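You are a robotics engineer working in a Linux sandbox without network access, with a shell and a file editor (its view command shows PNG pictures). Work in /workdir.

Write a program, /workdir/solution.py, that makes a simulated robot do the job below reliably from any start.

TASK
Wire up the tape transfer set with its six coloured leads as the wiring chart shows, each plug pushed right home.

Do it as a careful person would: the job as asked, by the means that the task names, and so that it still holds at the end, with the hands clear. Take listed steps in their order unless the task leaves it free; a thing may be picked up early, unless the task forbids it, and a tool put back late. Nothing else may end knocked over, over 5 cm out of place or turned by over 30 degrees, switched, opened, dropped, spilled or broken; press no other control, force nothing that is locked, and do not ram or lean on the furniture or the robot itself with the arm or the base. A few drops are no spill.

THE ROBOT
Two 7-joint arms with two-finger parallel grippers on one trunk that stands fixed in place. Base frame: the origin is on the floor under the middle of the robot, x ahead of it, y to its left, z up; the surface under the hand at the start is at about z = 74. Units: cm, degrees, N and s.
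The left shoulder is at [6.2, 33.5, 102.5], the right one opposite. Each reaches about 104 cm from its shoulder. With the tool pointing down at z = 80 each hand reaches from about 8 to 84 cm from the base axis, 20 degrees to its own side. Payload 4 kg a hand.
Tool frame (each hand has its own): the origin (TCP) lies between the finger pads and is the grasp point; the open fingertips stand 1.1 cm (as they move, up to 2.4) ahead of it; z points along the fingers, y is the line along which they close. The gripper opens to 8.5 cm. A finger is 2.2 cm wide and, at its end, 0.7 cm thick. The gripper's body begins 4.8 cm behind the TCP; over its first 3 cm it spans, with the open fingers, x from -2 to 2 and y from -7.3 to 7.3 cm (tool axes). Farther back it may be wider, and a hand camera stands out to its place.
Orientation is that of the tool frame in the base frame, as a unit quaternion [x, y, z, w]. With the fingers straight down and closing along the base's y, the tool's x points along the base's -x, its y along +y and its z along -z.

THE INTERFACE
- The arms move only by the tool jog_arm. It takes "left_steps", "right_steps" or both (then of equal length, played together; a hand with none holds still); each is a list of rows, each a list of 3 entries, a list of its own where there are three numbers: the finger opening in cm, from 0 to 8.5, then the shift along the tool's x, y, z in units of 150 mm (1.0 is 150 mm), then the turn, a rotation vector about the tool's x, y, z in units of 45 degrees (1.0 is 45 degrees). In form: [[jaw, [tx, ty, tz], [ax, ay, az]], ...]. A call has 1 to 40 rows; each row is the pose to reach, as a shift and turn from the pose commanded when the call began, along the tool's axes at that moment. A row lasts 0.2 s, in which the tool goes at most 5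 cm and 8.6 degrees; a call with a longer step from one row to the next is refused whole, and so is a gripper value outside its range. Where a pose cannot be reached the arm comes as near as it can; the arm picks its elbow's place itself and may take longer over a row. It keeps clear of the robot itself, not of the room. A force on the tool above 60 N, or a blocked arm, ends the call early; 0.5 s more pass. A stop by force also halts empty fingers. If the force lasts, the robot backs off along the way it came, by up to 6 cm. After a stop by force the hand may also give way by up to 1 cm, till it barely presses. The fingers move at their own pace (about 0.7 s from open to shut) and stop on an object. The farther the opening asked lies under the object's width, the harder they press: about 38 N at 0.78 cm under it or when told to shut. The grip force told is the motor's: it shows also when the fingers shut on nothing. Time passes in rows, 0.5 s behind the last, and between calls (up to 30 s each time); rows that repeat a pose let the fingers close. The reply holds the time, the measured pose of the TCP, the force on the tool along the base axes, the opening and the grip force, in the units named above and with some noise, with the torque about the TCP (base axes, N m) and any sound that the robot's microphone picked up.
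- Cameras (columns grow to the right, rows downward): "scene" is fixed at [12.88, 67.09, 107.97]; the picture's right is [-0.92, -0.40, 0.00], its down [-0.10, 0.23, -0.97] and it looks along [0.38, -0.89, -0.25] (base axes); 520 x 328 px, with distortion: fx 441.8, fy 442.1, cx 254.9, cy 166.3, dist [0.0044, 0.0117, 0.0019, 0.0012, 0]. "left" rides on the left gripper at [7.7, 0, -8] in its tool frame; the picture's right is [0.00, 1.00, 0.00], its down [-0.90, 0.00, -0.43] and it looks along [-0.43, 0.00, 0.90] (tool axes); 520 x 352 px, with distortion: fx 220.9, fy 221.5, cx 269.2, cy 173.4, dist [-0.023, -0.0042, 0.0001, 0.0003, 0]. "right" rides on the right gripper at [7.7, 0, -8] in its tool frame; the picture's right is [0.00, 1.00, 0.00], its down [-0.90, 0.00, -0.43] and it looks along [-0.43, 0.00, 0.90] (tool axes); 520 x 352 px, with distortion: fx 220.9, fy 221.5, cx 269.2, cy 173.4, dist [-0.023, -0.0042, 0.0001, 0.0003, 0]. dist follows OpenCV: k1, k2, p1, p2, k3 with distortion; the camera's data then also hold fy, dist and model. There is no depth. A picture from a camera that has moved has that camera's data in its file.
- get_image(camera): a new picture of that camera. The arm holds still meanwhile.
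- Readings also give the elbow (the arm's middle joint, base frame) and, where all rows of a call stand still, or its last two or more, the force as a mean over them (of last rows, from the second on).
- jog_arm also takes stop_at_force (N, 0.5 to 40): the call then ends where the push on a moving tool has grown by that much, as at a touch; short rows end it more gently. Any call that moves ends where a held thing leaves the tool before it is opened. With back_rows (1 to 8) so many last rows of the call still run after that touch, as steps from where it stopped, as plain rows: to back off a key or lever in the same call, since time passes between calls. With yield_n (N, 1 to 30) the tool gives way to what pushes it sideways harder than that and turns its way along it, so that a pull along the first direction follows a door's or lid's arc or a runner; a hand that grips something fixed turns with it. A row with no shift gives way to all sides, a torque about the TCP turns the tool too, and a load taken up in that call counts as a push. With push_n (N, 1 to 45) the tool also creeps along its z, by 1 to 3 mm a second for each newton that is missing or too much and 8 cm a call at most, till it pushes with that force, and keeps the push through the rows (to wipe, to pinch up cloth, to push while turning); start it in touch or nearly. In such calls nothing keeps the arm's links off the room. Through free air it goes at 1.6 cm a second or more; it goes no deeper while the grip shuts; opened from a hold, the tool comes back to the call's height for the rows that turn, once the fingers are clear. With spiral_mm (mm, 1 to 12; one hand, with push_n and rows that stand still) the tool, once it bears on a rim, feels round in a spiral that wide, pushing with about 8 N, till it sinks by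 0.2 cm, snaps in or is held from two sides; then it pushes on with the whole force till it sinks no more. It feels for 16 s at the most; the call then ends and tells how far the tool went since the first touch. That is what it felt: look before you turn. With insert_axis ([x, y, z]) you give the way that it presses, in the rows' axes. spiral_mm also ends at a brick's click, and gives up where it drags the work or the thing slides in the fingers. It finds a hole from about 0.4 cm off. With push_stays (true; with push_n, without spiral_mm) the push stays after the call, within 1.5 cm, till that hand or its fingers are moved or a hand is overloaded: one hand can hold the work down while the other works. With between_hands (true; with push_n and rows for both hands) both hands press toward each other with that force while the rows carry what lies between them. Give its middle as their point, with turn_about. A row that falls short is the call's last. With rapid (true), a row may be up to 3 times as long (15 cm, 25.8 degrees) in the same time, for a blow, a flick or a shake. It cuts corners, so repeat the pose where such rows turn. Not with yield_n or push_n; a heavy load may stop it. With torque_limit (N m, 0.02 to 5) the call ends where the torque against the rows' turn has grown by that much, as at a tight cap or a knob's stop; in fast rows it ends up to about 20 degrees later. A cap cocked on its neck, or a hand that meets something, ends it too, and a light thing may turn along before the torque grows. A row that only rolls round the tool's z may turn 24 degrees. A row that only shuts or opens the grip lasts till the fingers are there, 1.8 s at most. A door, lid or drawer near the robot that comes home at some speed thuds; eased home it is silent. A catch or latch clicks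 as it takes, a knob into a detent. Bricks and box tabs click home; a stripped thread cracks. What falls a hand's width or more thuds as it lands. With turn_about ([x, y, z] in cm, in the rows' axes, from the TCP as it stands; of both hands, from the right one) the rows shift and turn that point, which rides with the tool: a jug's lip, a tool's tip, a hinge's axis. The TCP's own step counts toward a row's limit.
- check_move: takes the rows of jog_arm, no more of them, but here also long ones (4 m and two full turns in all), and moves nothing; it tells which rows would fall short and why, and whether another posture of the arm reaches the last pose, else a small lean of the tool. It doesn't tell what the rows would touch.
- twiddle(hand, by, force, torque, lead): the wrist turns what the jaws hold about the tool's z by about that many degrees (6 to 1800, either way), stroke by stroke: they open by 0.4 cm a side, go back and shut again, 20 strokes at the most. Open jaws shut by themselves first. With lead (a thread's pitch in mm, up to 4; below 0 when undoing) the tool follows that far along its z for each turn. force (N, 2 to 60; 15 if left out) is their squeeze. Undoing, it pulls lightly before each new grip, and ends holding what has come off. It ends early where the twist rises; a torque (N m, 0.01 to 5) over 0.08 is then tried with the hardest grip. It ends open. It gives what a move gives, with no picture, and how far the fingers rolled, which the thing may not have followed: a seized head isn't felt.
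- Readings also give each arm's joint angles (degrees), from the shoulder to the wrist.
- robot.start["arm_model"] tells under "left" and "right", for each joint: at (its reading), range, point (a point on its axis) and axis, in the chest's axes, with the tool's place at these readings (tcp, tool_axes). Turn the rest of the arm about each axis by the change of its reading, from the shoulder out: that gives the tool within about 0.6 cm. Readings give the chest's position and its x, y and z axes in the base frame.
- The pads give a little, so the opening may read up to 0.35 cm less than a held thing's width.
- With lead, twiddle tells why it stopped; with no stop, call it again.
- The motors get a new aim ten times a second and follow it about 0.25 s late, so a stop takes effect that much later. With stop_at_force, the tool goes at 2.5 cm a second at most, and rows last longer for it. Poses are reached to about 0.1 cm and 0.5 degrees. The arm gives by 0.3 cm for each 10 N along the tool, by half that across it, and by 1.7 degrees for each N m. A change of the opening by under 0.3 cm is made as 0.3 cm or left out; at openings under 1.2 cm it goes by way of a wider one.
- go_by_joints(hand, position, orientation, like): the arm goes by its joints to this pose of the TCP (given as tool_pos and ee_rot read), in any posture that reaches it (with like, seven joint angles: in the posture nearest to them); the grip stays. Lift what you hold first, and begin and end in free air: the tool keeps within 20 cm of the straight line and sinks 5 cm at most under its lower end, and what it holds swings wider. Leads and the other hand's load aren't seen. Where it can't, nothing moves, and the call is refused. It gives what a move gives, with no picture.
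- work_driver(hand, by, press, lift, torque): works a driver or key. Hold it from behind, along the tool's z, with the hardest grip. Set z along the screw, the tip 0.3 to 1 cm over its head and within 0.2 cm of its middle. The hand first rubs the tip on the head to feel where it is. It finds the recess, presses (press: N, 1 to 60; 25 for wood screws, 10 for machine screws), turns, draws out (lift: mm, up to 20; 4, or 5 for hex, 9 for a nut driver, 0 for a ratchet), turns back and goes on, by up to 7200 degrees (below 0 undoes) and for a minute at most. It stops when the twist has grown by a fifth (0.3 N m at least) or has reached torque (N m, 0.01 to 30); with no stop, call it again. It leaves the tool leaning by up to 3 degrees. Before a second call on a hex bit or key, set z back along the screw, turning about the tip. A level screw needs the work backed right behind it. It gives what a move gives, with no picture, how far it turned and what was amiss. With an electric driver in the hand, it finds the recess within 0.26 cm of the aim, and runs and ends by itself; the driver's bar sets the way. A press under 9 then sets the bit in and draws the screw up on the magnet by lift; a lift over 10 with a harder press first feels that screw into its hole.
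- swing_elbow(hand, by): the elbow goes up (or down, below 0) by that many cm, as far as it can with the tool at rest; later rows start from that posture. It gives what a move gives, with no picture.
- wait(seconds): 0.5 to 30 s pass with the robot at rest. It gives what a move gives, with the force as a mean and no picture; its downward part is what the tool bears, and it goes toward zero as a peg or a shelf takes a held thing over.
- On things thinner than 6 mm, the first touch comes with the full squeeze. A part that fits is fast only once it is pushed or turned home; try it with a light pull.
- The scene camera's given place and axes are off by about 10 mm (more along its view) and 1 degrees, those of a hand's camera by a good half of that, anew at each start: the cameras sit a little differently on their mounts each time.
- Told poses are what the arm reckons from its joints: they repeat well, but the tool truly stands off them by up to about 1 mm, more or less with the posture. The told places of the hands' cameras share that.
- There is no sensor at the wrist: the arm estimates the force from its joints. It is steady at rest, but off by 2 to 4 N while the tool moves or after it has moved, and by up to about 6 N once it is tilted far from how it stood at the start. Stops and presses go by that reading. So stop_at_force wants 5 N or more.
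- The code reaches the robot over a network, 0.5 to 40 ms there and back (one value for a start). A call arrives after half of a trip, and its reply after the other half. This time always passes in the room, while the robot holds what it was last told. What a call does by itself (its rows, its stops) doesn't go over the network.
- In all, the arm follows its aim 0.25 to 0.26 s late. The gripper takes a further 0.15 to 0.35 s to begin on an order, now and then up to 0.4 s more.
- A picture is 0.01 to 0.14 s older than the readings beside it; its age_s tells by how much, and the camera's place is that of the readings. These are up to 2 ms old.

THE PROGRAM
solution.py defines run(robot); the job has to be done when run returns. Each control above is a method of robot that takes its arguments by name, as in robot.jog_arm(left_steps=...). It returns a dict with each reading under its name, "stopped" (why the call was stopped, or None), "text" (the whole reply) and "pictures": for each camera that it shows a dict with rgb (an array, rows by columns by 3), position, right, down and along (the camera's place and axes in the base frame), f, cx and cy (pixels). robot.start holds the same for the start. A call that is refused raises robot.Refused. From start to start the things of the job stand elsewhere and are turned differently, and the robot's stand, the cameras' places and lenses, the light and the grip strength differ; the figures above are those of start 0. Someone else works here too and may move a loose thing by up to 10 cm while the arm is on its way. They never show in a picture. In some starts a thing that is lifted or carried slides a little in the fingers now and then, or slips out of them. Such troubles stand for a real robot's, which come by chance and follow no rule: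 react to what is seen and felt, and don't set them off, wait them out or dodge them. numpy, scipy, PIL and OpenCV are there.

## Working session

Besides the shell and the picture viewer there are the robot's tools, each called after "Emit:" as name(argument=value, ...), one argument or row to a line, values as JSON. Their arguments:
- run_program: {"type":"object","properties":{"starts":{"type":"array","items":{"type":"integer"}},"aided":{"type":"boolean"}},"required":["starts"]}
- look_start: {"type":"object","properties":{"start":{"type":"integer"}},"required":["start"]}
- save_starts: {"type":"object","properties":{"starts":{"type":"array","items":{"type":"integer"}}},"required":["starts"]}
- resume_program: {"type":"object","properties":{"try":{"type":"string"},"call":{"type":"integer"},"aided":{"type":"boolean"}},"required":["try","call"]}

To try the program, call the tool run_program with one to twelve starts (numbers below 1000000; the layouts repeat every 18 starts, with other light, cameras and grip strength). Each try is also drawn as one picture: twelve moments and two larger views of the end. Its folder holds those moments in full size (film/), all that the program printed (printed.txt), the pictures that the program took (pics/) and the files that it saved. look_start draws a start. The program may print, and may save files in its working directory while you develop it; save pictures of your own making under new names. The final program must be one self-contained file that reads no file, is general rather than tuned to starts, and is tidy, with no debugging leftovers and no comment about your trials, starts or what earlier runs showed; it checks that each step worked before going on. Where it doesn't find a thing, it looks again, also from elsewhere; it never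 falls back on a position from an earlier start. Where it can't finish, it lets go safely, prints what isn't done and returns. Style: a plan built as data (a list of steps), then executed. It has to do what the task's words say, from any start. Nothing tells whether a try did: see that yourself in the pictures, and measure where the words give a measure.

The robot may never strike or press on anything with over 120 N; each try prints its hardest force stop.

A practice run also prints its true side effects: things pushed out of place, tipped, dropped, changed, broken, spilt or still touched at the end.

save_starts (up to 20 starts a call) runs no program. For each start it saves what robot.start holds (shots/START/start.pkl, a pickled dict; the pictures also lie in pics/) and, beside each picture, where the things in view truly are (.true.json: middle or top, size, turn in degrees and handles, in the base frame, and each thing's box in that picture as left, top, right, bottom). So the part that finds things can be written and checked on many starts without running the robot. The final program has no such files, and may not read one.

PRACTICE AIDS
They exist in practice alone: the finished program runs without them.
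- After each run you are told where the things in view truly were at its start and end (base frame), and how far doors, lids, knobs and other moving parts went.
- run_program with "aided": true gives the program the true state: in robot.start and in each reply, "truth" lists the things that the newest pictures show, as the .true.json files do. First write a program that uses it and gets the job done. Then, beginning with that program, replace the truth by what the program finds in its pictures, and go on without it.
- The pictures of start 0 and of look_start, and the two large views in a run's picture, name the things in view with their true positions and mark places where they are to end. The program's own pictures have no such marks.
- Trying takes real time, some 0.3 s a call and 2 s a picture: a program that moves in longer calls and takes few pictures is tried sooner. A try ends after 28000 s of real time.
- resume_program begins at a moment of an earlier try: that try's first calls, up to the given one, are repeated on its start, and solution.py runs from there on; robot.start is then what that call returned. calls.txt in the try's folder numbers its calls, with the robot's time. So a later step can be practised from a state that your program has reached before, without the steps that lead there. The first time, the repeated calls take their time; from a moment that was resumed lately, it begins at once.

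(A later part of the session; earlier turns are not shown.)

```bash
cd /workdir && cat src/f_job.py
```

```text
# ---------------------------------------------------------------- the job

# A grip: the arm, its pose with the fingers down around the thing, how far they open for it,
# and the thing's width.
Grip = namedtuple("Grip", "arm pose opening width")
# A lead's left or right end as found, with a wide and a close map of the table around its plug.
Sight = namedtuple("Sight", "plug end wide close")

GRIP_BACK = 0.3  # the fingertips take a plug this far behind the middle of its body
PITCHES = (8.0, 12.0, 16.0, 20.0, 24.0, 28.0)  # of grips for plugging in
LEANS = (0.0, 8.0, -8.0, 16.0, -16.0, 24.0, -24.0)  # of other grips
CLEAR_OF_PANELS = -9.0
ASIDE_Y = -76.0
PUSH_LIMIT = 32.0
DRAG_LIMIT = 12.0
LOOKOUTS = [(-19.0, 33.0, -2.0), (-25.0, 26.0, -10.0), (-11.0, 23.0, -2.0)]  # x, height, pitch
CLOSE_LOOKS = [(0, 20, -12), (3, 20, -5), (6, 20, 0), (9, 20, 5), (12, 20, 10), (-4, 20, -25),
               (-6, 26, -30), (6, 28, 0)]  # how far back from the thing, height, pitch


def socket_of(colour, end):
    return CHART[colour][end == "right"]


def on_table(place, yaw, pitch=0.0, roll=0.0, above=0.0):
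    """The pose whose shut fingertips stand at that place, their lowest edge just on the table."""
    lowest = np.sin(np.radians(np.abs([pitch, roll]))) @ (FINGER_HALF_WIDTH, 0.6)
    return pose_of(np.r_[place, TABLE + lowest + above], yaw, pitch, roll, at=FINGERTIPS)


def grip_on(arm, plug, pitch, above=0.0):
    width = PLUGS[plug.colour].width
    place = plug.place - GRIP_BACK * direction(plug.yaw)
    return Grip(arm, on_table(place, arm.wrap(plug.yaw), pitch, above=above), width + 1.0, width)


def holds(grip):
    return -0.35 < grip.arm.width() - grip.width < 0.15


class Job:
    def __init__(self, robot):
        self.bench = Bench()
        self.arms = {hand: Arm(robot, self.bench, hand) for hand in SIDE}
        self.plugged = set()
        self.held = None
        self.expected = {}  # (colour, end): the place at which that plug is to be looked for first
        self.misses = Counter()  # (colour, end): how often it was taken in vain from where it lies

    # ------------------------------------------------------------ choosing and moving arms

    def by_preference(self, hand):
        return sorted(self.arms.values(), key=lambda arm: arm.hand != hand)

    def allows(self, arm, pose, opening):
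        """Whether the arm can stand at the pose, and come down to it from above."""
        return all(arm.reaches(way) and not hits(way, opening, self.plugged)
                   for way in (pose, shifted(pose, z=3), shifted(pose, z=6)))

    def go(self, arm, pose, opening):
        """Brings an empty hand to a pose; if it gets stuck, once more from its parking posture."""
        for other in self.arms.values():
            if other is not arm:
                other.park()
        if arm.travel(pose, opening, self.plugged):
            return True
        arm.park()
        return arm.travel(pose, opening, self.plugged)

    # ------------------------------------------------------------ looking

    def map_from(self, hand, eyes, height=0.5):
        """The table as seen from the first of the (x, y, height, pitch) that a camera can go to."""
        for arm in self.by_preference(hand):
            for x, y, above, pitch in eyes:
                pose = camera_pose(x, y, TABLE + above, arm.easy_yaw((x + 5, y)), pitch)
                if (arm.reaches(pose) and not hits(pose, 0.0, self.plugged, 1.0)
                        and self.go(arm, pose, 0.0)):
                    return TableMap(arm.look(), self.bench, height)
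        return None

    def close_map(self, hand, place):
        return self.map_from(hand, [(place[0] - back, place[1], *rest) for back, *rest in CLOSE_LOOKS])

    def shows_plug(self, colour, end):
        """Whether a look from one side or the other shows the lead's plug in its socket."""
        place = self.bench.socket(socket_of(colour, end))[:2]
        hand = "left" if place[1] > -21 else "right"
        tables = (self.map_from(hand, [(x, place[1] + aside, 26, -5) for x in (-10, -12)], SOCKET_HEIGHT)
                  for aside in (4.0, -4.0))
        return any(table and table.cover(table.levels[colour], place, 0.0, -3.6, -2.0, 0, 0.1) > 0.6
                   for table in tables)

    def loose_plugs(self, table, colour, end=None):
        """The plugs in a map that stick in no socket and could be at that end of their lead."""
        if table is None:
            return []
        stuck = [self.bench.socket(name) - (1.4, 0, 0) for name in self.plugged & set(CHART[colour])]
        shadows = [table.eye + (at - table.eye) * (table.eye[2] - table.z) / (table.eye[2] - at[2])
                   for at in stuck]
        return [plug for plug in table.plugs(colour)
                if all(np.linalg.norm(plug.place - shadow[:2]) > 3.0 for shadow in shadows)
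                and (stuck or end is None or SIDE[end] * direction(plug.yaw)[1] > -0.3)]

    def sightings(self, colour, end):
        """Looks from one place after the other; yields the close looks that each one leads to."""
        expected = self.expected[colour, end][1]
        spots = [(x, y, height, pitch) for y in expected + np.array([0, -22, 22, -44, 44, -66, 66])
                 for x, height, pitch in LOOKOUTS if TABLE_RIGHT < y < TABLE_LEFT]
        spots.sort(key=lambda spot: abs(spot[1] - expected) + 1.2 * abs(spot[2] - LOOKOUTS[0][1]))
        checked = []
        for count, spot in enumerate(spots):
            wide, which = self.map_from(end, [spot]), end if count < 4 else None
            for guess in self.loose_plugs(wide, colour, which)[:2]:
                looks = sum(np.linalg.norm(guess.place - place) < 2 for place in checked)
                if guess.score < 0.25 or looks > count // 3:
                    continue
                checked.append(guess.place)
                close = self.close_map(end, guess.place - 2 * direction(guess.yaw))
                for plug in self.loose_plugs(close, colour, which):
                    if np.linalg.norm(plug.place - guess.place) < 12:
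                        yield count, Sight(plug, end, wide, close)

    def locate(self, attempt, colour, end):
        """The loose plug at a lead's end: the first that is plain to see, else the likeliest.

        If it doesn't show, its lead is tugged so that the next attempt may find it.
        """
        best = None
        for count, sight in self.sightings(colour, end):
            if best is None or sight.plug.score > best.plug.score:
                best = sight
            if best.plug.score > 0.55 - 0.03 * count:
                break
        if attempt > 0 and (best is None or best.plug.score < 0.5 and attempt % 3 == 0):
            self.tug(colour, end, attempt)
            return None
        if best:
            self.expected[colour, end] = best.plug.place
        return best

    # ------------------------------------------------------------ planning grips

    def socket_pose(self, colour, end, pitch, gap=0.0):
        """The pose that holds a plug, taken with that pitch, its nose that far off the socket."""
        shape = PLUGS[colour]
        x, y, _ = self.bench.socket(socket_of(colour, end))
        x -= shape.length / 2 + shape.nose + GRIP_BACK + gap
        return on_table((x, y), 0.0, pitch, above=SOCKET_HEIGHT - shape.height / 2)

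    def plugging_grip(self, plug, end):
        """A grip on the plug's body from which it can go into its socket, or None."""
        for arm in self.by_preference(end):
            for pitch in PITCHES:
                grip = grip_on(arm, plug, pitch)
                home = self.socket_pose(plug.colour, end, pitch, -PLUGS[plug.colour].nose - 0.3)
                if (abs(grip.pose[3]) < 170 and arm.reaches(shifted(home, x=1, z=3))
                        and not hits(home, grip.opening, margin=0.0) and self.allows(*grip[:3])):
                    return grip
        return None

    def carrying_grip(self, plug, end, above):
        """Any grip on the plug's body, with the fingertips that far above the table, or None."""
        grips = (grip_on(arm, plug, pitch, above) for arm in self.by_preference(end) for pitch in LEANS)
        return next((grip for grip in grips if self.allows(*grip[:3])), None)

    def cord_grip(self, table, colour, end, places, yaws, costs):
        """A pinch on a lead's cord at the cheapest of the places where it lies bare, or None."""
        bare = np.flatnonzero(table.bare(colour, places, yaws))
        grips = (Grip(arm, on_table(places[index], yaw, pitch), CORD_WIDTH + 1.05, CORD_WIDTH)
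                 for index in sorted(bare, key=costs.__getitem__)
                 for arm in self.by_preference(end) for pitch in LEANS
                 for yaw in sorted(arm.wrap(yaws[index] + np.array([0, 180])), key=abs))
        return next((grip for grip in grips if self.allows(*grip[:3])), None)

    def laying_pose(self, sight, grip, wanted):
        """The pose that lays the gripped plug down near the wanted place, with room to take it."""
        plug, table, arm = sight.plug, sight.wide, grip.arm
        leash = grip.pose[:2] - plug.place
        if np.linalg.norm(leash) > 8:  # from so far back, the plug can only be pulled
            wanted = plug.place + 9 * leash / np.linalg.norm(leash)
        tries = grid(np.arange(-28.0, -5.0), wanted[1] + np.arange(-12.0, 13.0),
                     np.arange(-90, 91, 15.0)).reshape(-1, 3)
        places, turns, yaws = tries[:, :2], tries[:, 2], plug.yaw + tries[:, 2]
        pull = places - table.cord(plug, 16.0)[0][-1]
        bend = np.abs(near_angle(yaws - np.degrees(np.arctan2(pull[:, 1], pull[:, 0])), 0))
        room = table.room(plug)
        lack = (PLUGS[plug.colour].width / 2 + 2.6
                - table.at(room, along(places, yaws, patch(-2.5, 2.0, 0, 0))).min(-1))
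        crossing = table.at(room, np.linspace(plug.place, places, 20)).min(0) < 0.25
        costs = (np.linalg.norm(places - wanted, axis=1) + 8 * np.maximum(0, lack) ** 2 + 6 * crossing
                 + 0.1 * bend + 0.02 * np.linalg.norm(leash) * np.abs(turns)
                 + 2 * np.maximum(0, places[:, 0] - CLEAR_OF_PANELS)
                 + 0.5 * np.maximum(0, (plug.place - places) @ direction(plug.yaw))
                 + 20 * (np.linalg.norm(places - plug.place, axis=1) < 2.5)
                 + 10 * (1 - table.at(table.seen, places)))
        usable = (places[:, 1] > ASIDE_Y - 2.5) & (places[:, 1] < TABLE_LEFT - 5)
        for name in self.plugged & set(CHART[plug.colour]):
            span = places - 2.3 * direction(yaws) - self.bench.socket(name)[:2] + (4.0, 0.0)
            usable &= np.linalg.norm(span, axis=1) < LEAD_LENGTH - 6
        for index in np.flatnonzero(usable)[np.argsort(costs[usable])][:600]:
            pose = grip.pose + np.r_[0, 0, 0, turns[index], 0, 0]
            pose[:2] = places[index] + turned(leash, turns[index])
            nearby = (plug._replace(place=places[index] + (off, 0), yaw=yaws[index] + 8 * off)
                      for off in (-1.0, 1.0))
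            if (-60 < arm.side * pose[3] < 280 and self.allows(arm, pose, grip.opening)
                    and all(self.plugging_grip(laid, sight.end) for laid in nearby)):
                return pose
        return None

    # ------------------------------------------------------------ taking and laying down

    def hover(self, grip, plug=None):
        """Goes above a grip. One on a plug is corrected by a last look. None if it won't do."""
        if not self.go(grip.arm, shifted(grip.pose, z=6), grip.opening):
            return None
        if plug is None:
            return grip
        table = TableMap(grip.arm.look(), self.bench)
        for seen in table.plugs(plug.colour):
            way, turn = seen.place - plug.place, near_angle(seen.yaw - plug.yaw, 0)
            if seen.score > 0.35 and np.linalg.norm(way) < 1.0 and abs(turn) < 12 and not table.crossed(seen):
                return grip._replace(pose=grip.pose + np.r_[way, 0, turn, 0, 0])
        return None

    def shut(self, grip):
        """Shuts the fingers by stages, but not on anything wider than expected. True if they hold."""
        arm, resting = grip.arm, grip.arm.force()
        for opening in (grip.width + 0.55, grip.width + 0.15, 0.0):
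            if not arm.move(opening=opening, hold=1 if opening else 3):
                return False
            if opening and (arm.width() > opening + 0.15 or (arm.force() - resting)[2] > 10):
                return False
        return holds(grip)

    def take(self, grip):
        """Lowers the hovering fingers, feels for the table and shuts them. True if they hold."""
        arm, pose = grip.arm, grip.pose
        arm.move(shifted(pose, z=1.5), step=2.5)
        arm.settle(shifted(pose, z=1.5))
        resting = arm.force()
        if arm.move(shifted(pose, z=0.55), step=0.5) and (arm.force() - resting)[2] < 7:
            arm.move(shifted(pose, z=-0.2), step=0.4, hold=2)
            rise = np.clip(arm.measured()[2] - pose[2], 0.0, 0.4)
            arm.move(shifted(pose, z=0.05 + rise), step=0.4)
            if self.shut(grip):
                self.held = grip
                return True
        self.let_go(arm, grip.opening)
        return False

    def let_go(self, arm, opening):
        """Opens the fingers and lifts them; a cord that comes up between them is shed."""
        self.held = None
        arm.move(opening=opening, hold=2)
        arm.move(shifted(arm.commanded(), z=6), step=2.0, hold=0)
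        arm.move(opening=0.0, hold=2)
        if arm.width() > 0.12:
            arm.move(opening=4.0, hold=2)
            arm.move(shifted(arm.commanded(), z=6), step=2.0)

    def lay_down(self):
        """Lowers what the fingers hold where they are, and lets go of it."""
        if self.held:
            arm, pose, opening, _ = self.held
            if arm.width() > 0.12:
                below = shifted(arm.commanded(), z=pose[2] + 0.15 - arm.commanded()[2])
                arm.move(below, step=1.0, stop_at_force=DRAG_LIMIT)
            self.let_go(arm, opening)

    # ------------------------------------------------------------ freeing plugs

    def drag(self, target, limit=DRAG_LIMIT):
        """Lifts what is held a little, draws it to the target pose and lays it down there."""
        lifted = shifted(self.held.arm.commanded(), z=2.5)
        outward = np.clip(target[0] - lifted[0], -3.0, 0.0)
        self.held.arm.move(lifted, shifted(lifted, x=outward), shifted(target, z=2.5),
                           step=0.5, turn=4.0, stop_at_force=limit)
        self.lay_down()

    def rake(self, sight, skip):
        """Draws the cord behind a plug away from the panels with the shut, leaning fingers."""
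        places, _ = sight.close.cord(sight.plug)
        costs = np.abs(np.arange(len(places)) - 3 - skip) + 13 * np.maximum(0, places[:, 0] + 2.0)
        starts = ((arm, on_table((min(x + 1.4, -1.0), y), 90.0 * arm.side, 0.0, -lean * arm.side, 0.08))
                  for x, y in places[np.argsort(costs)]
                  for arm in self.by_preference(sight.end) for lean in (12.0, 20.0, 28.0, 36.0))
        arm, pose = next((start for start in starts if self.allows(*start, 0.0)), (None, None))
        if arm is None or not self.go(arm, shifted(pose, x=-1.5, z=6), 0.0):
            return False
        end = on_table((min(CLEAR_OF_PANELS - 3, pose[0] - 3), pose[1]), pose[3], 0.0, -12 * arm.side, 0.08)
        arm.move(shifted(pose, z=2.0), step=2.0)
        arm.settle(shifted(pose, z=2.0))
        arm.move(pose, step=0.3, stop_at_force=8)
        rise = max(0.0, arm.measured()[2] - pose[2] - 0.2)
        arm.move(shifted(pose, z=rise), shifted(pose, x=-3.0, z=rise), shifted(end, z=rise),
                 step=0.5, stop_at_force=DRAG_LIMIT)
        back = shifted(arm.commanded(), x=0.5)
        arm.move(back, shifted(back, z=6), step=2.0)
        return True

    def tug(self, colour, end, attempt):
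        """Pulls a lead toward the open by a bare stretch of its cord near where its plug should be."""
        last = self.expected[colour, end]
        towards = -SIDE[end] * 12.0 * (attempt % 4)
        table = self.map_from(end, [(x, np.clip(last[1] + towards, ASIDE_Y, 0.0), height, pitch)
                                    for x, height, pitch in LOOKOUTS])
        places, yaws = table.stretches(colour) if table else ([], [])
        if not len(places):
            return
        costs = np.abs(np.linalg.norm(places - last, axis=1) - 5 - attempt)
        grip = self.cord_grip(table, colour, end, places, yaws, costs)
        if grip and self.hover(grip) and self.take(grip):
            away = grip.pose[:2] - last
            x, y = grip.pose[:2] + 6 * away / np.linalg.norm(away) + (-6.0, 0.0)
            self.drag(np.r_[np.clip(x, -24, CLEAR_OF_PANELS), np.clip(y, ASIDE_Y, 5), grip.pose[2:]], 6.0)

    def shift(self, sight, wanted, attempt):
        """Moves a plug to a free spot near the wanted one; later attempts go other ways about it."""
        plug, table, skip = sight.plug, sight.close, 4 * (attempt // 4 % 3)
        hindrance = table.hindrance(plug)
        body = self.carrying_grip(plug, sight.end, 0.0 if hindrance == "nothing" else CORD_WIDTH)
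        if attempt == 0 and (hindrance == "more" or body is None):
            return
        places, yaws = table.cord(plug, 24.0 if plug.place[0] < CLEAR_OF_PANELS else 8.0)
        cord = self.cord_grip(table, plug.colour, sight.end, places, yaws,
                              np.abs(np.arange(len(places)) - 2 - skip))
        for grip in filter(None, (body, cord) if (hindrance == "more") == (attempt % 4 == 3) else (cord, body)):
            target = self.laying_pose(sight, grip, wanted)
            grip = target is not None and self.hover(grip, plug if grip is body else None)
            if grip:
                if self.take(grip):
                    self.drag(target)
                    self.expected[plug.colour, sight.end] = grip.arm.commanded()[:2]
                return
        if attempt and (attempt % 3 == 0 or not self.rake(sight, skip + 4 * (attempt % 2 == 0))):
            self.tug(plug.colour, sight.end, attempt)

    # ------------------------------------------------------------ plugging in

    def push_home(self, arm, front, nose):
        """Pushes the held plug straight in from the pose where its nose meets the socket."""
        resting = arm.force()
        arm.move(shifted(front, x=0.1), step=0.3, hold=2)
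        while not arm.heard("snap"):
            force, miss = arm.force() - resting, arm.measured() - front
            if force[0] < -PUSH_LIMIT or miss[0] > nose + 0.55:
                return False
            if not arm.move(arm.commanded() + np.r_[0.25, 0.03 * force[1:], -0.7 * miss[3:]], hold=2):
                return arm.heard("snap")
        return True

    def plug_with(self, grip, colour, end):
        """Carries the held plug to its socket and pushes it home, or else back to where it lay."""
        arm, start = grip.arm, grip.arm.commanded()
        front = shifted(self.socket_pose(colour, end, grip.pose[4]), z=arm.measured()[2] - grip.pose[2])
        before = shifted(front, x=-9.0, z=2.4)
        lifted = shifted(start, *(-direction(start[3])), z=4.0)
        facing = np.r_[min(0.7 * start[0] + 0.3 * before[0], before[0]),
                       0.7 * start[1] + 0.3 * before[1], before[2:]]
        ways = [lifted, np.r_[min(lifted[0], CLEAR_OF_PANELS), lifted[1], before[2], lifted[3:]],
                facing, before, shifted(front, x=-1.0, z=2.2)]
        if arm.move(*ways, step=2.0, turn=6.0) and arm.move(shifted(front, x=-0.5), step=1.0):
            arm.settle(shifted(front, x=-0.5))
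            if holds(grip) and self.push_home(arm, front, PLUGS[colour].nose):
                self.plugged.add(socket_of(colour, end))
                arm.move(arm.measured(), step=0.5)
                self.let_go(arm, grip.opening - 0.2)
                return True
            arm.move(shifted(front, x=-1.0), step=0.4)
            if holds(grip):
                arm.move(*ways[::-1], shifted(start, z=2.0), step=2.0, turn=6.0)
        self.expected[colour, end] = arm.commanded()[:2]
        self.lay_down()
        return False

    # ------------------------------------------------------------ the steps of the plan
    # Each makes one attempt and tells whether its aim is reached.

    def find_sockets(self, attempt):
        for colour, sockets in CHART.items():
            middle = np.mean([SOCKETS[name].y for name in sockets]) / 2 - 14
            for end, side in SIDE.items():
                self.expected[colour, end] = np.array([TABLE_FRONT / 2, middle + 20 * side])
        self.clear_hands(attempt)
        return survey(self.bench, self.arms, ROW_LOOKS[attempt % len(ROW_LOOKS)])

    def pull_aside(self, attempt, colour):
        """Pulls a lead to the right, out of the ground that the phono leads' loops will cover."""
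        sight = self.locate(attempt, colour, "right")
        if sight is None:
            return False
        x, y = sight.plug.place
        if y < ASIDE_Y + 5:
            self.expected[colour, "left"] = np.array([x, y + LEAD_LENGTH + 3])
            return True
        self.shift(sight, np.array([min(x, CLEAR_OF_PANELS - 3), ASIDE_Y]), attempt)
        return False

    def draw_out(self, attempt, colour):
        """Gets a lead's left plug away from the panels before other plugs stick out above it."""
        sight = self.locate(attempt, colour, "left")
        if sight is None:
            return False
        if sight.plug.place[0] < CLEAR_OF_PANELS + 1.5:
            return True
        self.shift(sight, np.array([CLEAR_OF_PANELS - 3, sight.plug.place[1]]), attempt)
        return False

    def plug_in(self, attempt, colour, end):
        """Takes a plug that lies free and pushes it home; one that doesn't is moved first."""
        if socket_of(colour, end) in self.plugged:
            return True
        sight = self.locate(attempt, colour, end)
        if sight is None:
            return False
        grip = self.plugging_grip(sight.plug, end)
        free = sight.close.hindrance(sight.plug) == "nothing" or attempt % 5 == 4
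        if grip and free and self.misses[colour, end] < 2:
            self.misses[colour, end] += 1
            grip = self.hover(grip, sight.plug)
            return bool(grip) and self.take(grip) and self.plug_with(grip, colour, end)
        if attempt > 0:
            self.misses[colour, end] = 0
            self.shift(sight, sight.plug.place, attempt)
        return False

    def confirm(self, attempt, colour, end):
        """Looks whether a plug still sits in its socket; one that doesn't is plugged in anew."""
        if socket_of(colour, end) in self.plugged and not self.shows_plug(colour, end):
            self.plugged.remove(socket_of(colour, end))
        return self.plug_in(attempt, colour, end)

    def clear_hands(self, attempt):
        self.lay_down()
        for arm in sorted(self.arms.values(), key=lambda arm: arm.side * arm.commanded()[1]):
            arm.park()
        return True


# ---------------------------------------------------------------- the plan

# The steps of one stage may be done in any order; those that need no untangling go first.
Step = namedtuple("Step", "stage action arguments")
PHONO_LEADS, OTHER_LEADS = ("red", "white", "yellow"), ("grey", "blue", "green")
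PLAN = [
    Step("survey", Job.find_sockets, ()),
    *[Step("make room", Job.pull_aside, (colour,)) for colour in OTHER_LEADS],
    *[Step("free the phono plugs", Job.draw_out, (colour,)) for colour in PHONO_LEADS],
    *[Step("player", Job.plug_in, (colour, "left")) for colour in PHONO_LEADS],
    *[Step("converter inputs", Job.plug_in, (colour, "right")) for colour in PHONO_LEADS[::-1]],
    *[Step("free the other plugs", Job.draw_out, (colour,)) for colour in OTHER_LEADS],
    *[Step("converter outputs", Job.plug_in, (colour, "left")) for colour in ("blue", "green", "grey")],
    *[Step("monitor and drive", Job.plug_in, (colour, "right")) for colour in ("grey", "green", "blue")],
    *[Step("inspect", Job.confirm, (colour, end)) for colour in CHART for end in SIDE],
    Step("finish", Job.clear_hands, ()),
]
ROUNDS = [(0,), (1, 2, 3), (4, 5, 6), (7, 8, 9), (10, 11, 12)]  # the attempts that a step gets in a row


def succeeds(robot, job, step, attempt):
    try:
        return step.action(job, attempt, *step.arguments)
    except robot.Refused as refusal:
        print("a move was refused:", refusal)
        job.clear_hands(attempt)
        return False


def run(robot):
    job = Job(robot)
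    for stage, steps in groupby(PLAN, key=lambda step: step.stage):
        pending = list(steps)
        for attempts in ROUNDS:
            pending = [step for step in pending
                       if not any(succeeds(robot, job, step, attempt) for attempt in attempts)]
        if pending and stage == "survey":
            print("not done: the sockets were not found")
            break
    for colour, sockets in CHART.items():
        for socket in sockets:
            if socket not in job.plugged:
                print(f"not done: the {colour} lead is not plugged into {socket}")
```

```bash
cd /workdir && cat src/a_data.py src/c_leads.py
```

```text
"""Wires up the tape transfer set: six leads, twelve plugs, each pushed home until it snaps.

Lengths are in cm, angles in degrees, forces in N. A pose is [x, y, z, yaw, pitch, roll] of the
tool in the bench frame. That frame's origin lies on the floor under the player's VIDEO OUT
socket; x points into the front panels and y to the left along them.
"""
from collections import Counter, namedtuple
from copy import copy
from functools import lru_cache
from itertools import groupby

import cv2
import numpy as np
from scipy.ndimage import map_coordinates
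from scipy.optimize import least_squares
from scipy.spatial.transform import Rotation

# ---------------------------------------------------------------- the equipment

TABLE = 74.0
SOCKET_HEIGHT = 4.0
TABLE_FRONT, TABLE_LEFT, TABLE_RIGHT = -33.0, 16.0, -84.0  # the part of the top that is used
LEAD_LENGTH, CORD_WIDTH = 44.0, 0.45

Shape = namedtuple("Shape", "length width height nose round")
PHONO = Shape(2.8, 1.2, 1.2, 0.9, True)
PLUGS = {
    "yellow": PHONO,
    "white": PHONO,
    "red": PHONO,
    "green": Shape(2.7, 1.0, 1.0, 1.4, True),
    "grey": Shape(2.7, 2.0, 1.1, 0.9, False),
    "blue": Shape(2.7, 1.65, 0.8, 0.9, False),
}

Box = namedtuple("Box", "right left height")
BOXES = {
    "player": Box(-9.0, 13.5, 8.0),
    "converter": Box(-33.3, -10.8, 6.5),
    "monitor": Box(-50.7, -35.3, 18.0),
    "drive": Box(-58.7, -53.0, 12.0),
}

# Each socket's colour, and about where it sits along the row; the exact places are measured.
Socket = namedtuple("Socket", "colour y")
SOCKETS = {
    "player VIDEO IN": Socket("yellow", 11.8),
    "player L IN": Socket("white", 8.4),
    "player R IN": Socket("red", 5.0),
    "player VIDEO OUT": Socket("yellow", 0.0),
    "player L OUT": Socket("white", -3.4),
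    "player R OUT": Socket("red", -6.8),
    "converter VIDEO IN": Socket("yellow", -12.6),
    "converter L IN": Socket("white", -16.0),
    "converter R IN": Socket("red", -19.4),
    "converter PICTURE": Socket("grey", -23.6),
    "converter SOUND": Socket("green", -27.6),
    "converter DATA": Socket("blue", -31.3),
    "monitor PICTURE": Socket("grey", -40.6),
    "monitor SOUND": Socket("green", -45.6),
    "drive DATA": Socket("blue", -56.0),
}

# The wiring chart: each lead's left and right socket.
CHART = {
    "yellow": ("player VIDEO OUT", "converter VIDEO IN"),
    "white": ("player L OUT", "converter L IN"),
    "red": ("player R OUT", "converter R IN"),
    "grey": ("converter PICTURE", "monitor PICTURE"),
    "green": ("converter SOUND", "monitor SOUND"),
    "blue": ("converter DATA", "drive DATA"),
}

# ---------------------------------------------------------------- the robot

SIDE = {"left": 1, "right": -1}
FINGER_REACH = 2.4  # the nearly shut fingertips stand this far ahead of the TCP
FINGER_HALF_WIDTH = 1.1
WRIST_BACK = 31.0  # from the TCP back to the wrist
ARM_SPAN = (26.5, 71.0)  # usable distances between shoulder and wrist
SHOULDER = np.array([6.0, 33.0, 102.5])
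CAMERA = (7.7, 0.0, -8.0)
FINGERTIPS = (0.0, 0.0, FINGER_REACH)

# The shut gripper's outline: distance from the fingertips, half depth, half width, and
# how much of the opening adds to that half width.
OUTLINE = np.array([[0.0, 1.1, 0.65, 0.5], [0.9, 1.1, 1.2, 0.5], [3.7, 1.2, 1.3, 0.5],
                    [5.1, 2.0, 3.1, 0.5], [8.8, 2.0, 6.0, 0.2], [10.2, 3.8, 6.0, 0.2],
                    [16.0, 4.7, 4.7, 0.0], [24.0, 4.7, 4.7, 0.0]])
# What stands out from it, by x, y and z of the tool: the camera, the module above that,
# and a block on the opposite side.
ATTACHMENTS = [((5.0, 10.5), (-2.5, 0.0, 2.5), (-6.5, -11.5)),
               ((7.7,), (-4.6, 4.6), (-12.0, -15.0)),
               ((-5.35,), (-1.7, 1.7), (-6.7, -10.2))]


# ---------------------------------------------------------------- geometry

def direction(yaw):
    """The level unit vector, or vectors, at that heading."""
    return np.stack([np.cos(np.radians(yaw)), np.sin(np.radians(yaw))], -1)


def turned(vector, yaw):
    return vector[0] * direction(yaw) + vector[1] * direction(yaw + 90)


def near_angle(angle, near):
    """The same angle, within half a turn of the other one."""
    return near + (angle - near + 180) % 360 - 180


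def tool_axes(yaw, pitch=0.0, roll=0.0):
    """The fingers point down, tipped ahead by pitch and leftward by roll; the camera is behind."""
    turn = Rotation.from_euler("ZXY", [yaw, roll, -pitch], degrees=True)
    return turn.as_matrix() @ np.diag([-1.0, 1.0, -1.0])


def tool_angles(axes):
    turn = Rotation.from_matrix(axes @ np.diag([-1.0, 1.0, -1.0]))
    yaw, roll, pitch = turn.as_euler("ZXY", degrees=True)
    return np.array([yaw, -pitch, roll])


def pose_of(point, yaw, pitch=0.0, roll=0.0, at=(0.0, 0.0, 0.0)):
    """The pose that brings the place `at` of the tool frame to the point."""
    return np.r_[np.asarray(point) - tool_axes(yaw, pitch, roll) @ at, yaw, pitch, roll]


def shifted(pose, x=0.0, y=0.0, z=0.0):
    return pose + np.array([x, y, z, 0.0, 0.0, 0.0])


def grid(*axes):
    return np.stack(np.meshgrid(*axes, indexing="ij"), -1)


class Bench:
    """Where the row of sockets stands in the robot's base frame."""

    def __init__(self, x=0.0, y=0.0, yaw=0.0):
        self.place(x, y, yaw)
        self.socket_y = {name: socket.y for name, socket in SOCKETS.items()}

    def place(self, x, y, yaw):
        self.origin = np.array([x, y, 0.0])
        self.yaw = yaw
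        self.axes = Rotation.from_euler("z", yaw, degrees=True).as_matrix()

    def to_base(self, points):
        return points @ self.axes.T + self.origin

    def from_base(self, points):
        return (points - self.origin) @ self.axes

    def socket(self, name):
        return np.array([0.0, self.socket_y[name], TABLE + SOCKET_HEIGHT])



# ---------------------------------------------------------------- leads on the table

Plug = namedtuple("Plug", "colour place yaw score")  # place: the middle of its body, (x, y)
HUES = {"blue": 0.0, "green": 90.0, "yellow": 141.0, "red": 223.0}
CELL = 0.1


def along(place, yaw, offsets):
    """The points at (ahead, leftward) offsets from each of the places with their headings."""
    ahead, left = direction(yaw)[..., None, :], direction(yaw + 90)[..., None, :]
    return place[..., None, :] + offsets[..., :1] * ahead + offsets[..., 1:] * left


def patch(back, front, inner, outer):
    """Offsets that cover a strip on either side of a line."""
    across = np.linspace(inner, outer, 2 + int((outer - inner) / 0.15))
    return grid(np.linspace(back, front, 2 + int((front - back) / 0.25)),
                np.r_[across, -across]).reshape(-1, 2)


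def disc(diameter):
    return cv2.getStructuringElement(cv2.MORPH_ELLIPSE, (int(diameter / CELL) | 1,) * 2)


def widened(mask, diameter):
    return cv2.dilate(np.uint8(mask), disc(diameter)) > 0


def lead_levels(rgb, seen):
    """For each lead, how far each cell of a flattened picture is covered by it, from 0 to 1."""
    rgb = cv2.GaussianBlur(rgb, (0, 0), 0.6) + 8
    unclipped = rgb.max(-1) < 255
    rgb /= np.median((rgb / rgb.mean(-1, keepdims=True))[seen], 0)
    red, green, blue = np.moveaxis(np.log(rgb), -1, 0)
    chroma = (blue - red) + 1j * (2 * green - red - blue)
    hue, strength = np.degrees(np.angle(chroma)), np.abs(chroma) * seen
    nearest = np.argmin([np.abs(near_angle(hue - own, 0)) for own in HUES.values()], 0)

    def relative(amount, least):
        amount = amount.astype(np.float32)
        return np.clip(2 * amount / np.maximum(cv2.dilate(amount, disc(0.9)), least) - 0.5, 0, 1)

    levels = {colour: relative(np.ptp(rgb, axis=-1) * (nearest == k) * (strength > 0.25), 1.0)
              * widened((nearest == k) & (strength > 0.5), 0.5)
              for k, colour in enumerate(HUES)}
    plain = seen & ~widened(strength > 0.45, 0.3) & ~widened(levels["blue"] > 0.5, 0.5)
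    light = np.uint8(np.minimum(rgb.mean(-1), 255))
    around = cv2.medianBlur(cv2.morphologyEx(light, cv2.MORPH_CLOSE, disc(1.3)), 45) + 1.0
    beside = cv2.morphologyEx(light, cv2.MORPH_OPEN, disc(2.1)) + 1.0
    weight = np.float32(plain & unclipped)
    bluish = (cv2.GaussianBlur(chroma.real * weight, (0, 0), 1.0)
              / np.maximum(cv2.GaussianBlur(weight, (0, 0), 1.0), 0.3))
    levels["grey"] = relative(np.minimum(bluish, 0.16), 0.1) * plain
    lighter = np.log((light + 1.0) / np.maximum(1.05 * around, 1.17 * beside))
    levels["white"] = relative(np.minimum(lighter, 0.3) * (bluish < 0.1), 0.2) * plain
    return {colour: level.astype(np.float32) for colour, level in levels.items()}


class TableMap:
    """A picture laid flat on the table. `levels` tell, from 0 to 1, where each lead shows."""

    CORNER = np.array([TABLE_FRONT - 3, TABLE_RIGHT - 2])

    def __init__(self, view, bench, height=0.5):
        self.eye, self.z = bench.from_base(view.camera()[0]), TABLE + height
        self.points = grid(np.arange(self.CORNER[0], 0.8, CELL),
                           np.arange(self.CORNER[1], TABLE_LEFT + 2, CELL), [self.z])[:, :, 0]
        in_base = bench.to_base(self.points)
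        way = self.points - self.eye
        seen = view.shows(in_base) & (np.hypot(way[..., 0], way[..., 1]) < -1.3 * way[..., 2])
        seen &= self.points[..., 0] < 0.5 * way[..., 0] / way[..., 2]
        self.seen = seen.astype(np.float32)
        self.levels = lead_levels(view.colours(in_base), seen)
        coloured = np.max([self.levels[colour] for colour in HUES], 0)
        self.uncovered = self.seen * (1 - 0.8 * np.float32(widened(coloured > 0.5, 0.3)))

    def at(self, layer, points):
        """A layer's values at any array of places."""
        cells = (points - self.CORNER) / CELL
        return map_coordinates(layer, np.moveaxis(cells, -1, 0), order=1)

    def likeness(self, colour, places, yaws):
        """How much the outline at each place and heading is that of a plug with its cord."""
        shape = PLUGS[colour]
        slant = (places - self.eye[:2]) / (self.eye[2] - self.z)
        ahead, aside = (np.abs((slant * direction(yaws + turn)).sum(-1)) for turn in (0, 90))
        long = shape.length / 2 + 0.4 * shape.height * ahead
        wide = (np.hypot(1, aside) * shape.width if shape.round else shape.width + aside * shape.height) / 2
        half = np.stack([long, wide], -1)[..., None, :]

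        def mean(shares, extra=(0.0, 0.0)):
            shares = np.array(shares, float).reshape(-1, 2)
            points = along(places, yaws, shares * half + np.sign(shares) * extra)
            seen = np.maximum(self.at(self.uncovered if colour == "grey" else self.seen, points).mean(-1), 0.5)
            return self.at(self.levels[colour], points).mean(-1) / seen

        flanks, front = grid([-0.8, -0.4, 0, 0.4, 0.8], [-1, 1]), grid([1], [-0.5, 0, 0.5])
        sides = mean(flanks, (0, -0.2)) - mean(flanks, (0, 0.2))
        end = mean(front, (-0.25, 0)) - mean(front, (0.25, 0))
        shoulders = mean([(-1, 1), (-1, -1)], (-0.25, -0.17)) - mean([(-1, 1), (-1, -1)], (0.35, 0))
        tail = mean([(-1.3, 0), (-1.7, 0), (-2.1, 0)]) - mean([(2.1, 0), (2.6, 0)])
        return np.maximum(sides, 0) * (0.1 + 0.35 * end + 0.2 * shoulders + 0.35 * tail)

    def plugs(self, colour):
        """What looks like a plug of that colour, the best first."""
        core = cv2.blur(self.levels[colour], (7, 7))[::2, ::2]
        places = self.points[::2, ::2, :2][core > 0.62]
        places = places[(places[:, 0] < -0.9) & (places[:, 0] > TABLE_FRONT)]
        if not len(places):
            return []
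        yaws = np.arange(0, 360, 10.0)
        scores = np.array([self.likeness(colour, places, np.full(len(places), yaw)) for yaw in yaws])
        found = []
        while len(found) < 5 and scores.max() > 0.2:
            turn, index = np.unravel_index(scores.argmax(), scores.shape)
            found.append(self.refined(colour, places[index], yaws[turn]))
            scores[:, np.linalg.norm(places - places[index], axis=1) < 3.4] = 0
        return sorted(found, key=lambda plug: -plug.score)

    def refined(self, colour, place, yaw):
        """The middle of the best fits around a first guess."""
        steps = np.linspace(-1, 1, 11)
        tries = np.r_[place, yaw] + grid(0.45 * steps, 0.45 * steps, 12 * steps).reshape(-1, 3)
        scores = self.likeness(colour, tries[:, :2], tries[:, 2])
        best = np.average(tries, 0, np.maximum(scores - 0.92 * scores.max(), 0) + 1e-9)
        return Plug(colour, best[:2], near_angle(best[2], 0), scores.max())

    def cord(self, plug, length=24.0, step=0.6):
        """Follows the cord from the plug's boot: its places, and its headings toward the plug."""
        start = plug.place - 2.3 * direction(plug.yaw)
        paths, totals = np.array([[np.r_[start, plug.yaw]]]), np.zeros(1)
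        bends = np.arange(-16, 17, 4.0)
        for _ in range(int(length / step)):
            yaws = paths[:, -1, 2:] + bends
            places = paths[:, -1, None, :2] - step * direction(yaws)
            shown = self.at(self.levels[plug.colour], along(places, yaws, patch(0, 0, 0, 0.15))).mean(-1)
            gains = (totals[:, None] + shown - 0.35 * (bends / 16) ** 2).ravel()
            ends = np.dstack([places, yaws]).reshape(-1, 3)
            order = np.argsort(-gains)
            distinct = np.unique(np.round(ends[order] / [0.15, 0.15, 6]), axis=0, return_index=True)[1]
            keep = order[np.sort(distinct)[:150]]
            paths = np.concatenate([paths[keep // len(bends)], ends[keep, None]], 1)
            totals = gains[keep]
        return paths[0, 1:, :2], paths[0, 1:, 2]

    def solid(self, colours, diameter=0.3):
        """Where those leads lie, without what is narrower than the diameter."""
        masks = (np.uint8(self.levels[colour] > 0.5) for colour in colours)
        return np.float32(np.max([cv2.morphologyEx(mask, cv2.MORPH_OPEN, disc(diameter)) for mask in masks], 0))

    def others(self, colour, diameter=0.3):
        """Where the leads of the other colours lie."""
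        return self.solid(set(PLUGS) - {colour}, diameter) * (self.levels[colour] < 0.5)

    def cover(self, layer, places, yaws, *strip):
        """The share of a strip, from each place and heading, that the layer covers."""
        return self.at(layer, along(places, yaws, patch(*strip))).mean(-1)

    def stretches(self, colour):
        """Places all along a lead's cord, and the cord's heading at each."""
        level = self.levels[colour]
        places, yaws = self.points[::3, ::3, :2][level[::3, ::3] > 0.9], np.arange(0, 180, 10.0)
        covers = [self.cover(level, places, np.full(len(places), yaw), -2, 2, 0, 0.15) for yaw in yaws]
        return places, yaws[np.argmax(covers, 0)]

    def bare(self, colour, places, yaws):
        """At which places a lead's cord lies with nothing on it or beside it."""
        return ((self.cover(self.levels[colour], places, yaws, -1.0, 1.0, 0, 0.05) > 0.75)
                & (self.cover(self.solid([colour]), places, yaws, -1.0, 1.0, 0.7, 1.5) < 0.02)
                & (self.cover(self.others(colour), places, yaws, -1.5, 1.5, 0, 1.5) < 0.02))

    def crossed(self, plug):
        """Whether another lead lies across the plug's body."""
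        half = PLUGS[plug.colour].width / 2
        return self.cover(self.others(plug.colour), plug.place, plug.yaw, -1.1, 0.9, 0, half - 0.15) > 0.06

    def hindrance(self, plug):
        """What is in the way of fingers beside the plug: "nothing", a "cord", or "more"."""
        colour, shape = plug.colour, PLUGS[plug.colour]
        half = shape.width / 2

        def cover(layer, *strip):
            return self.cover(layer, plug.place, plug.yaw, *strip)

        if (plug.score < 0.45 or self.crossed(plug)
                or cover(self.others(colour, 0.9), -1.5, 0.9, half + 0.3, half + 1.2) > 0.04):
            return "more"
        if (cover(self.solid(PLUGS), -1.5, 0.9, half + 0.5, half + 1.2) > 0.03
                or cover(self.others(colour), -2.0, 1.1, 0, half + 0.5) > 0.02
                or cover(self.solid(set(HUES) - {colour}), 1.1, 1.4 + shape.nose, 0, half) > 0.05):
            return "cord"
        return "nothing"

    def room(self, plug):
        """How far each cell is from any lead, the plug and the cord just behind it left out."""
        own = np.uint8(self.solid([plug.colour]))
        for place in (plug.place, *self.cord(plug, 14.0)[0]):
            cv2.circle(own, np.int32((place - self.CORNER)[::-1] / CELL).tolist(), int(2.4 / CELL), 0, -1)
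        return CELL * cv2.distanceTransform(np.uint8(own + self.others(plug.colour) == 0), cv2.DIST_L2, 5)
```

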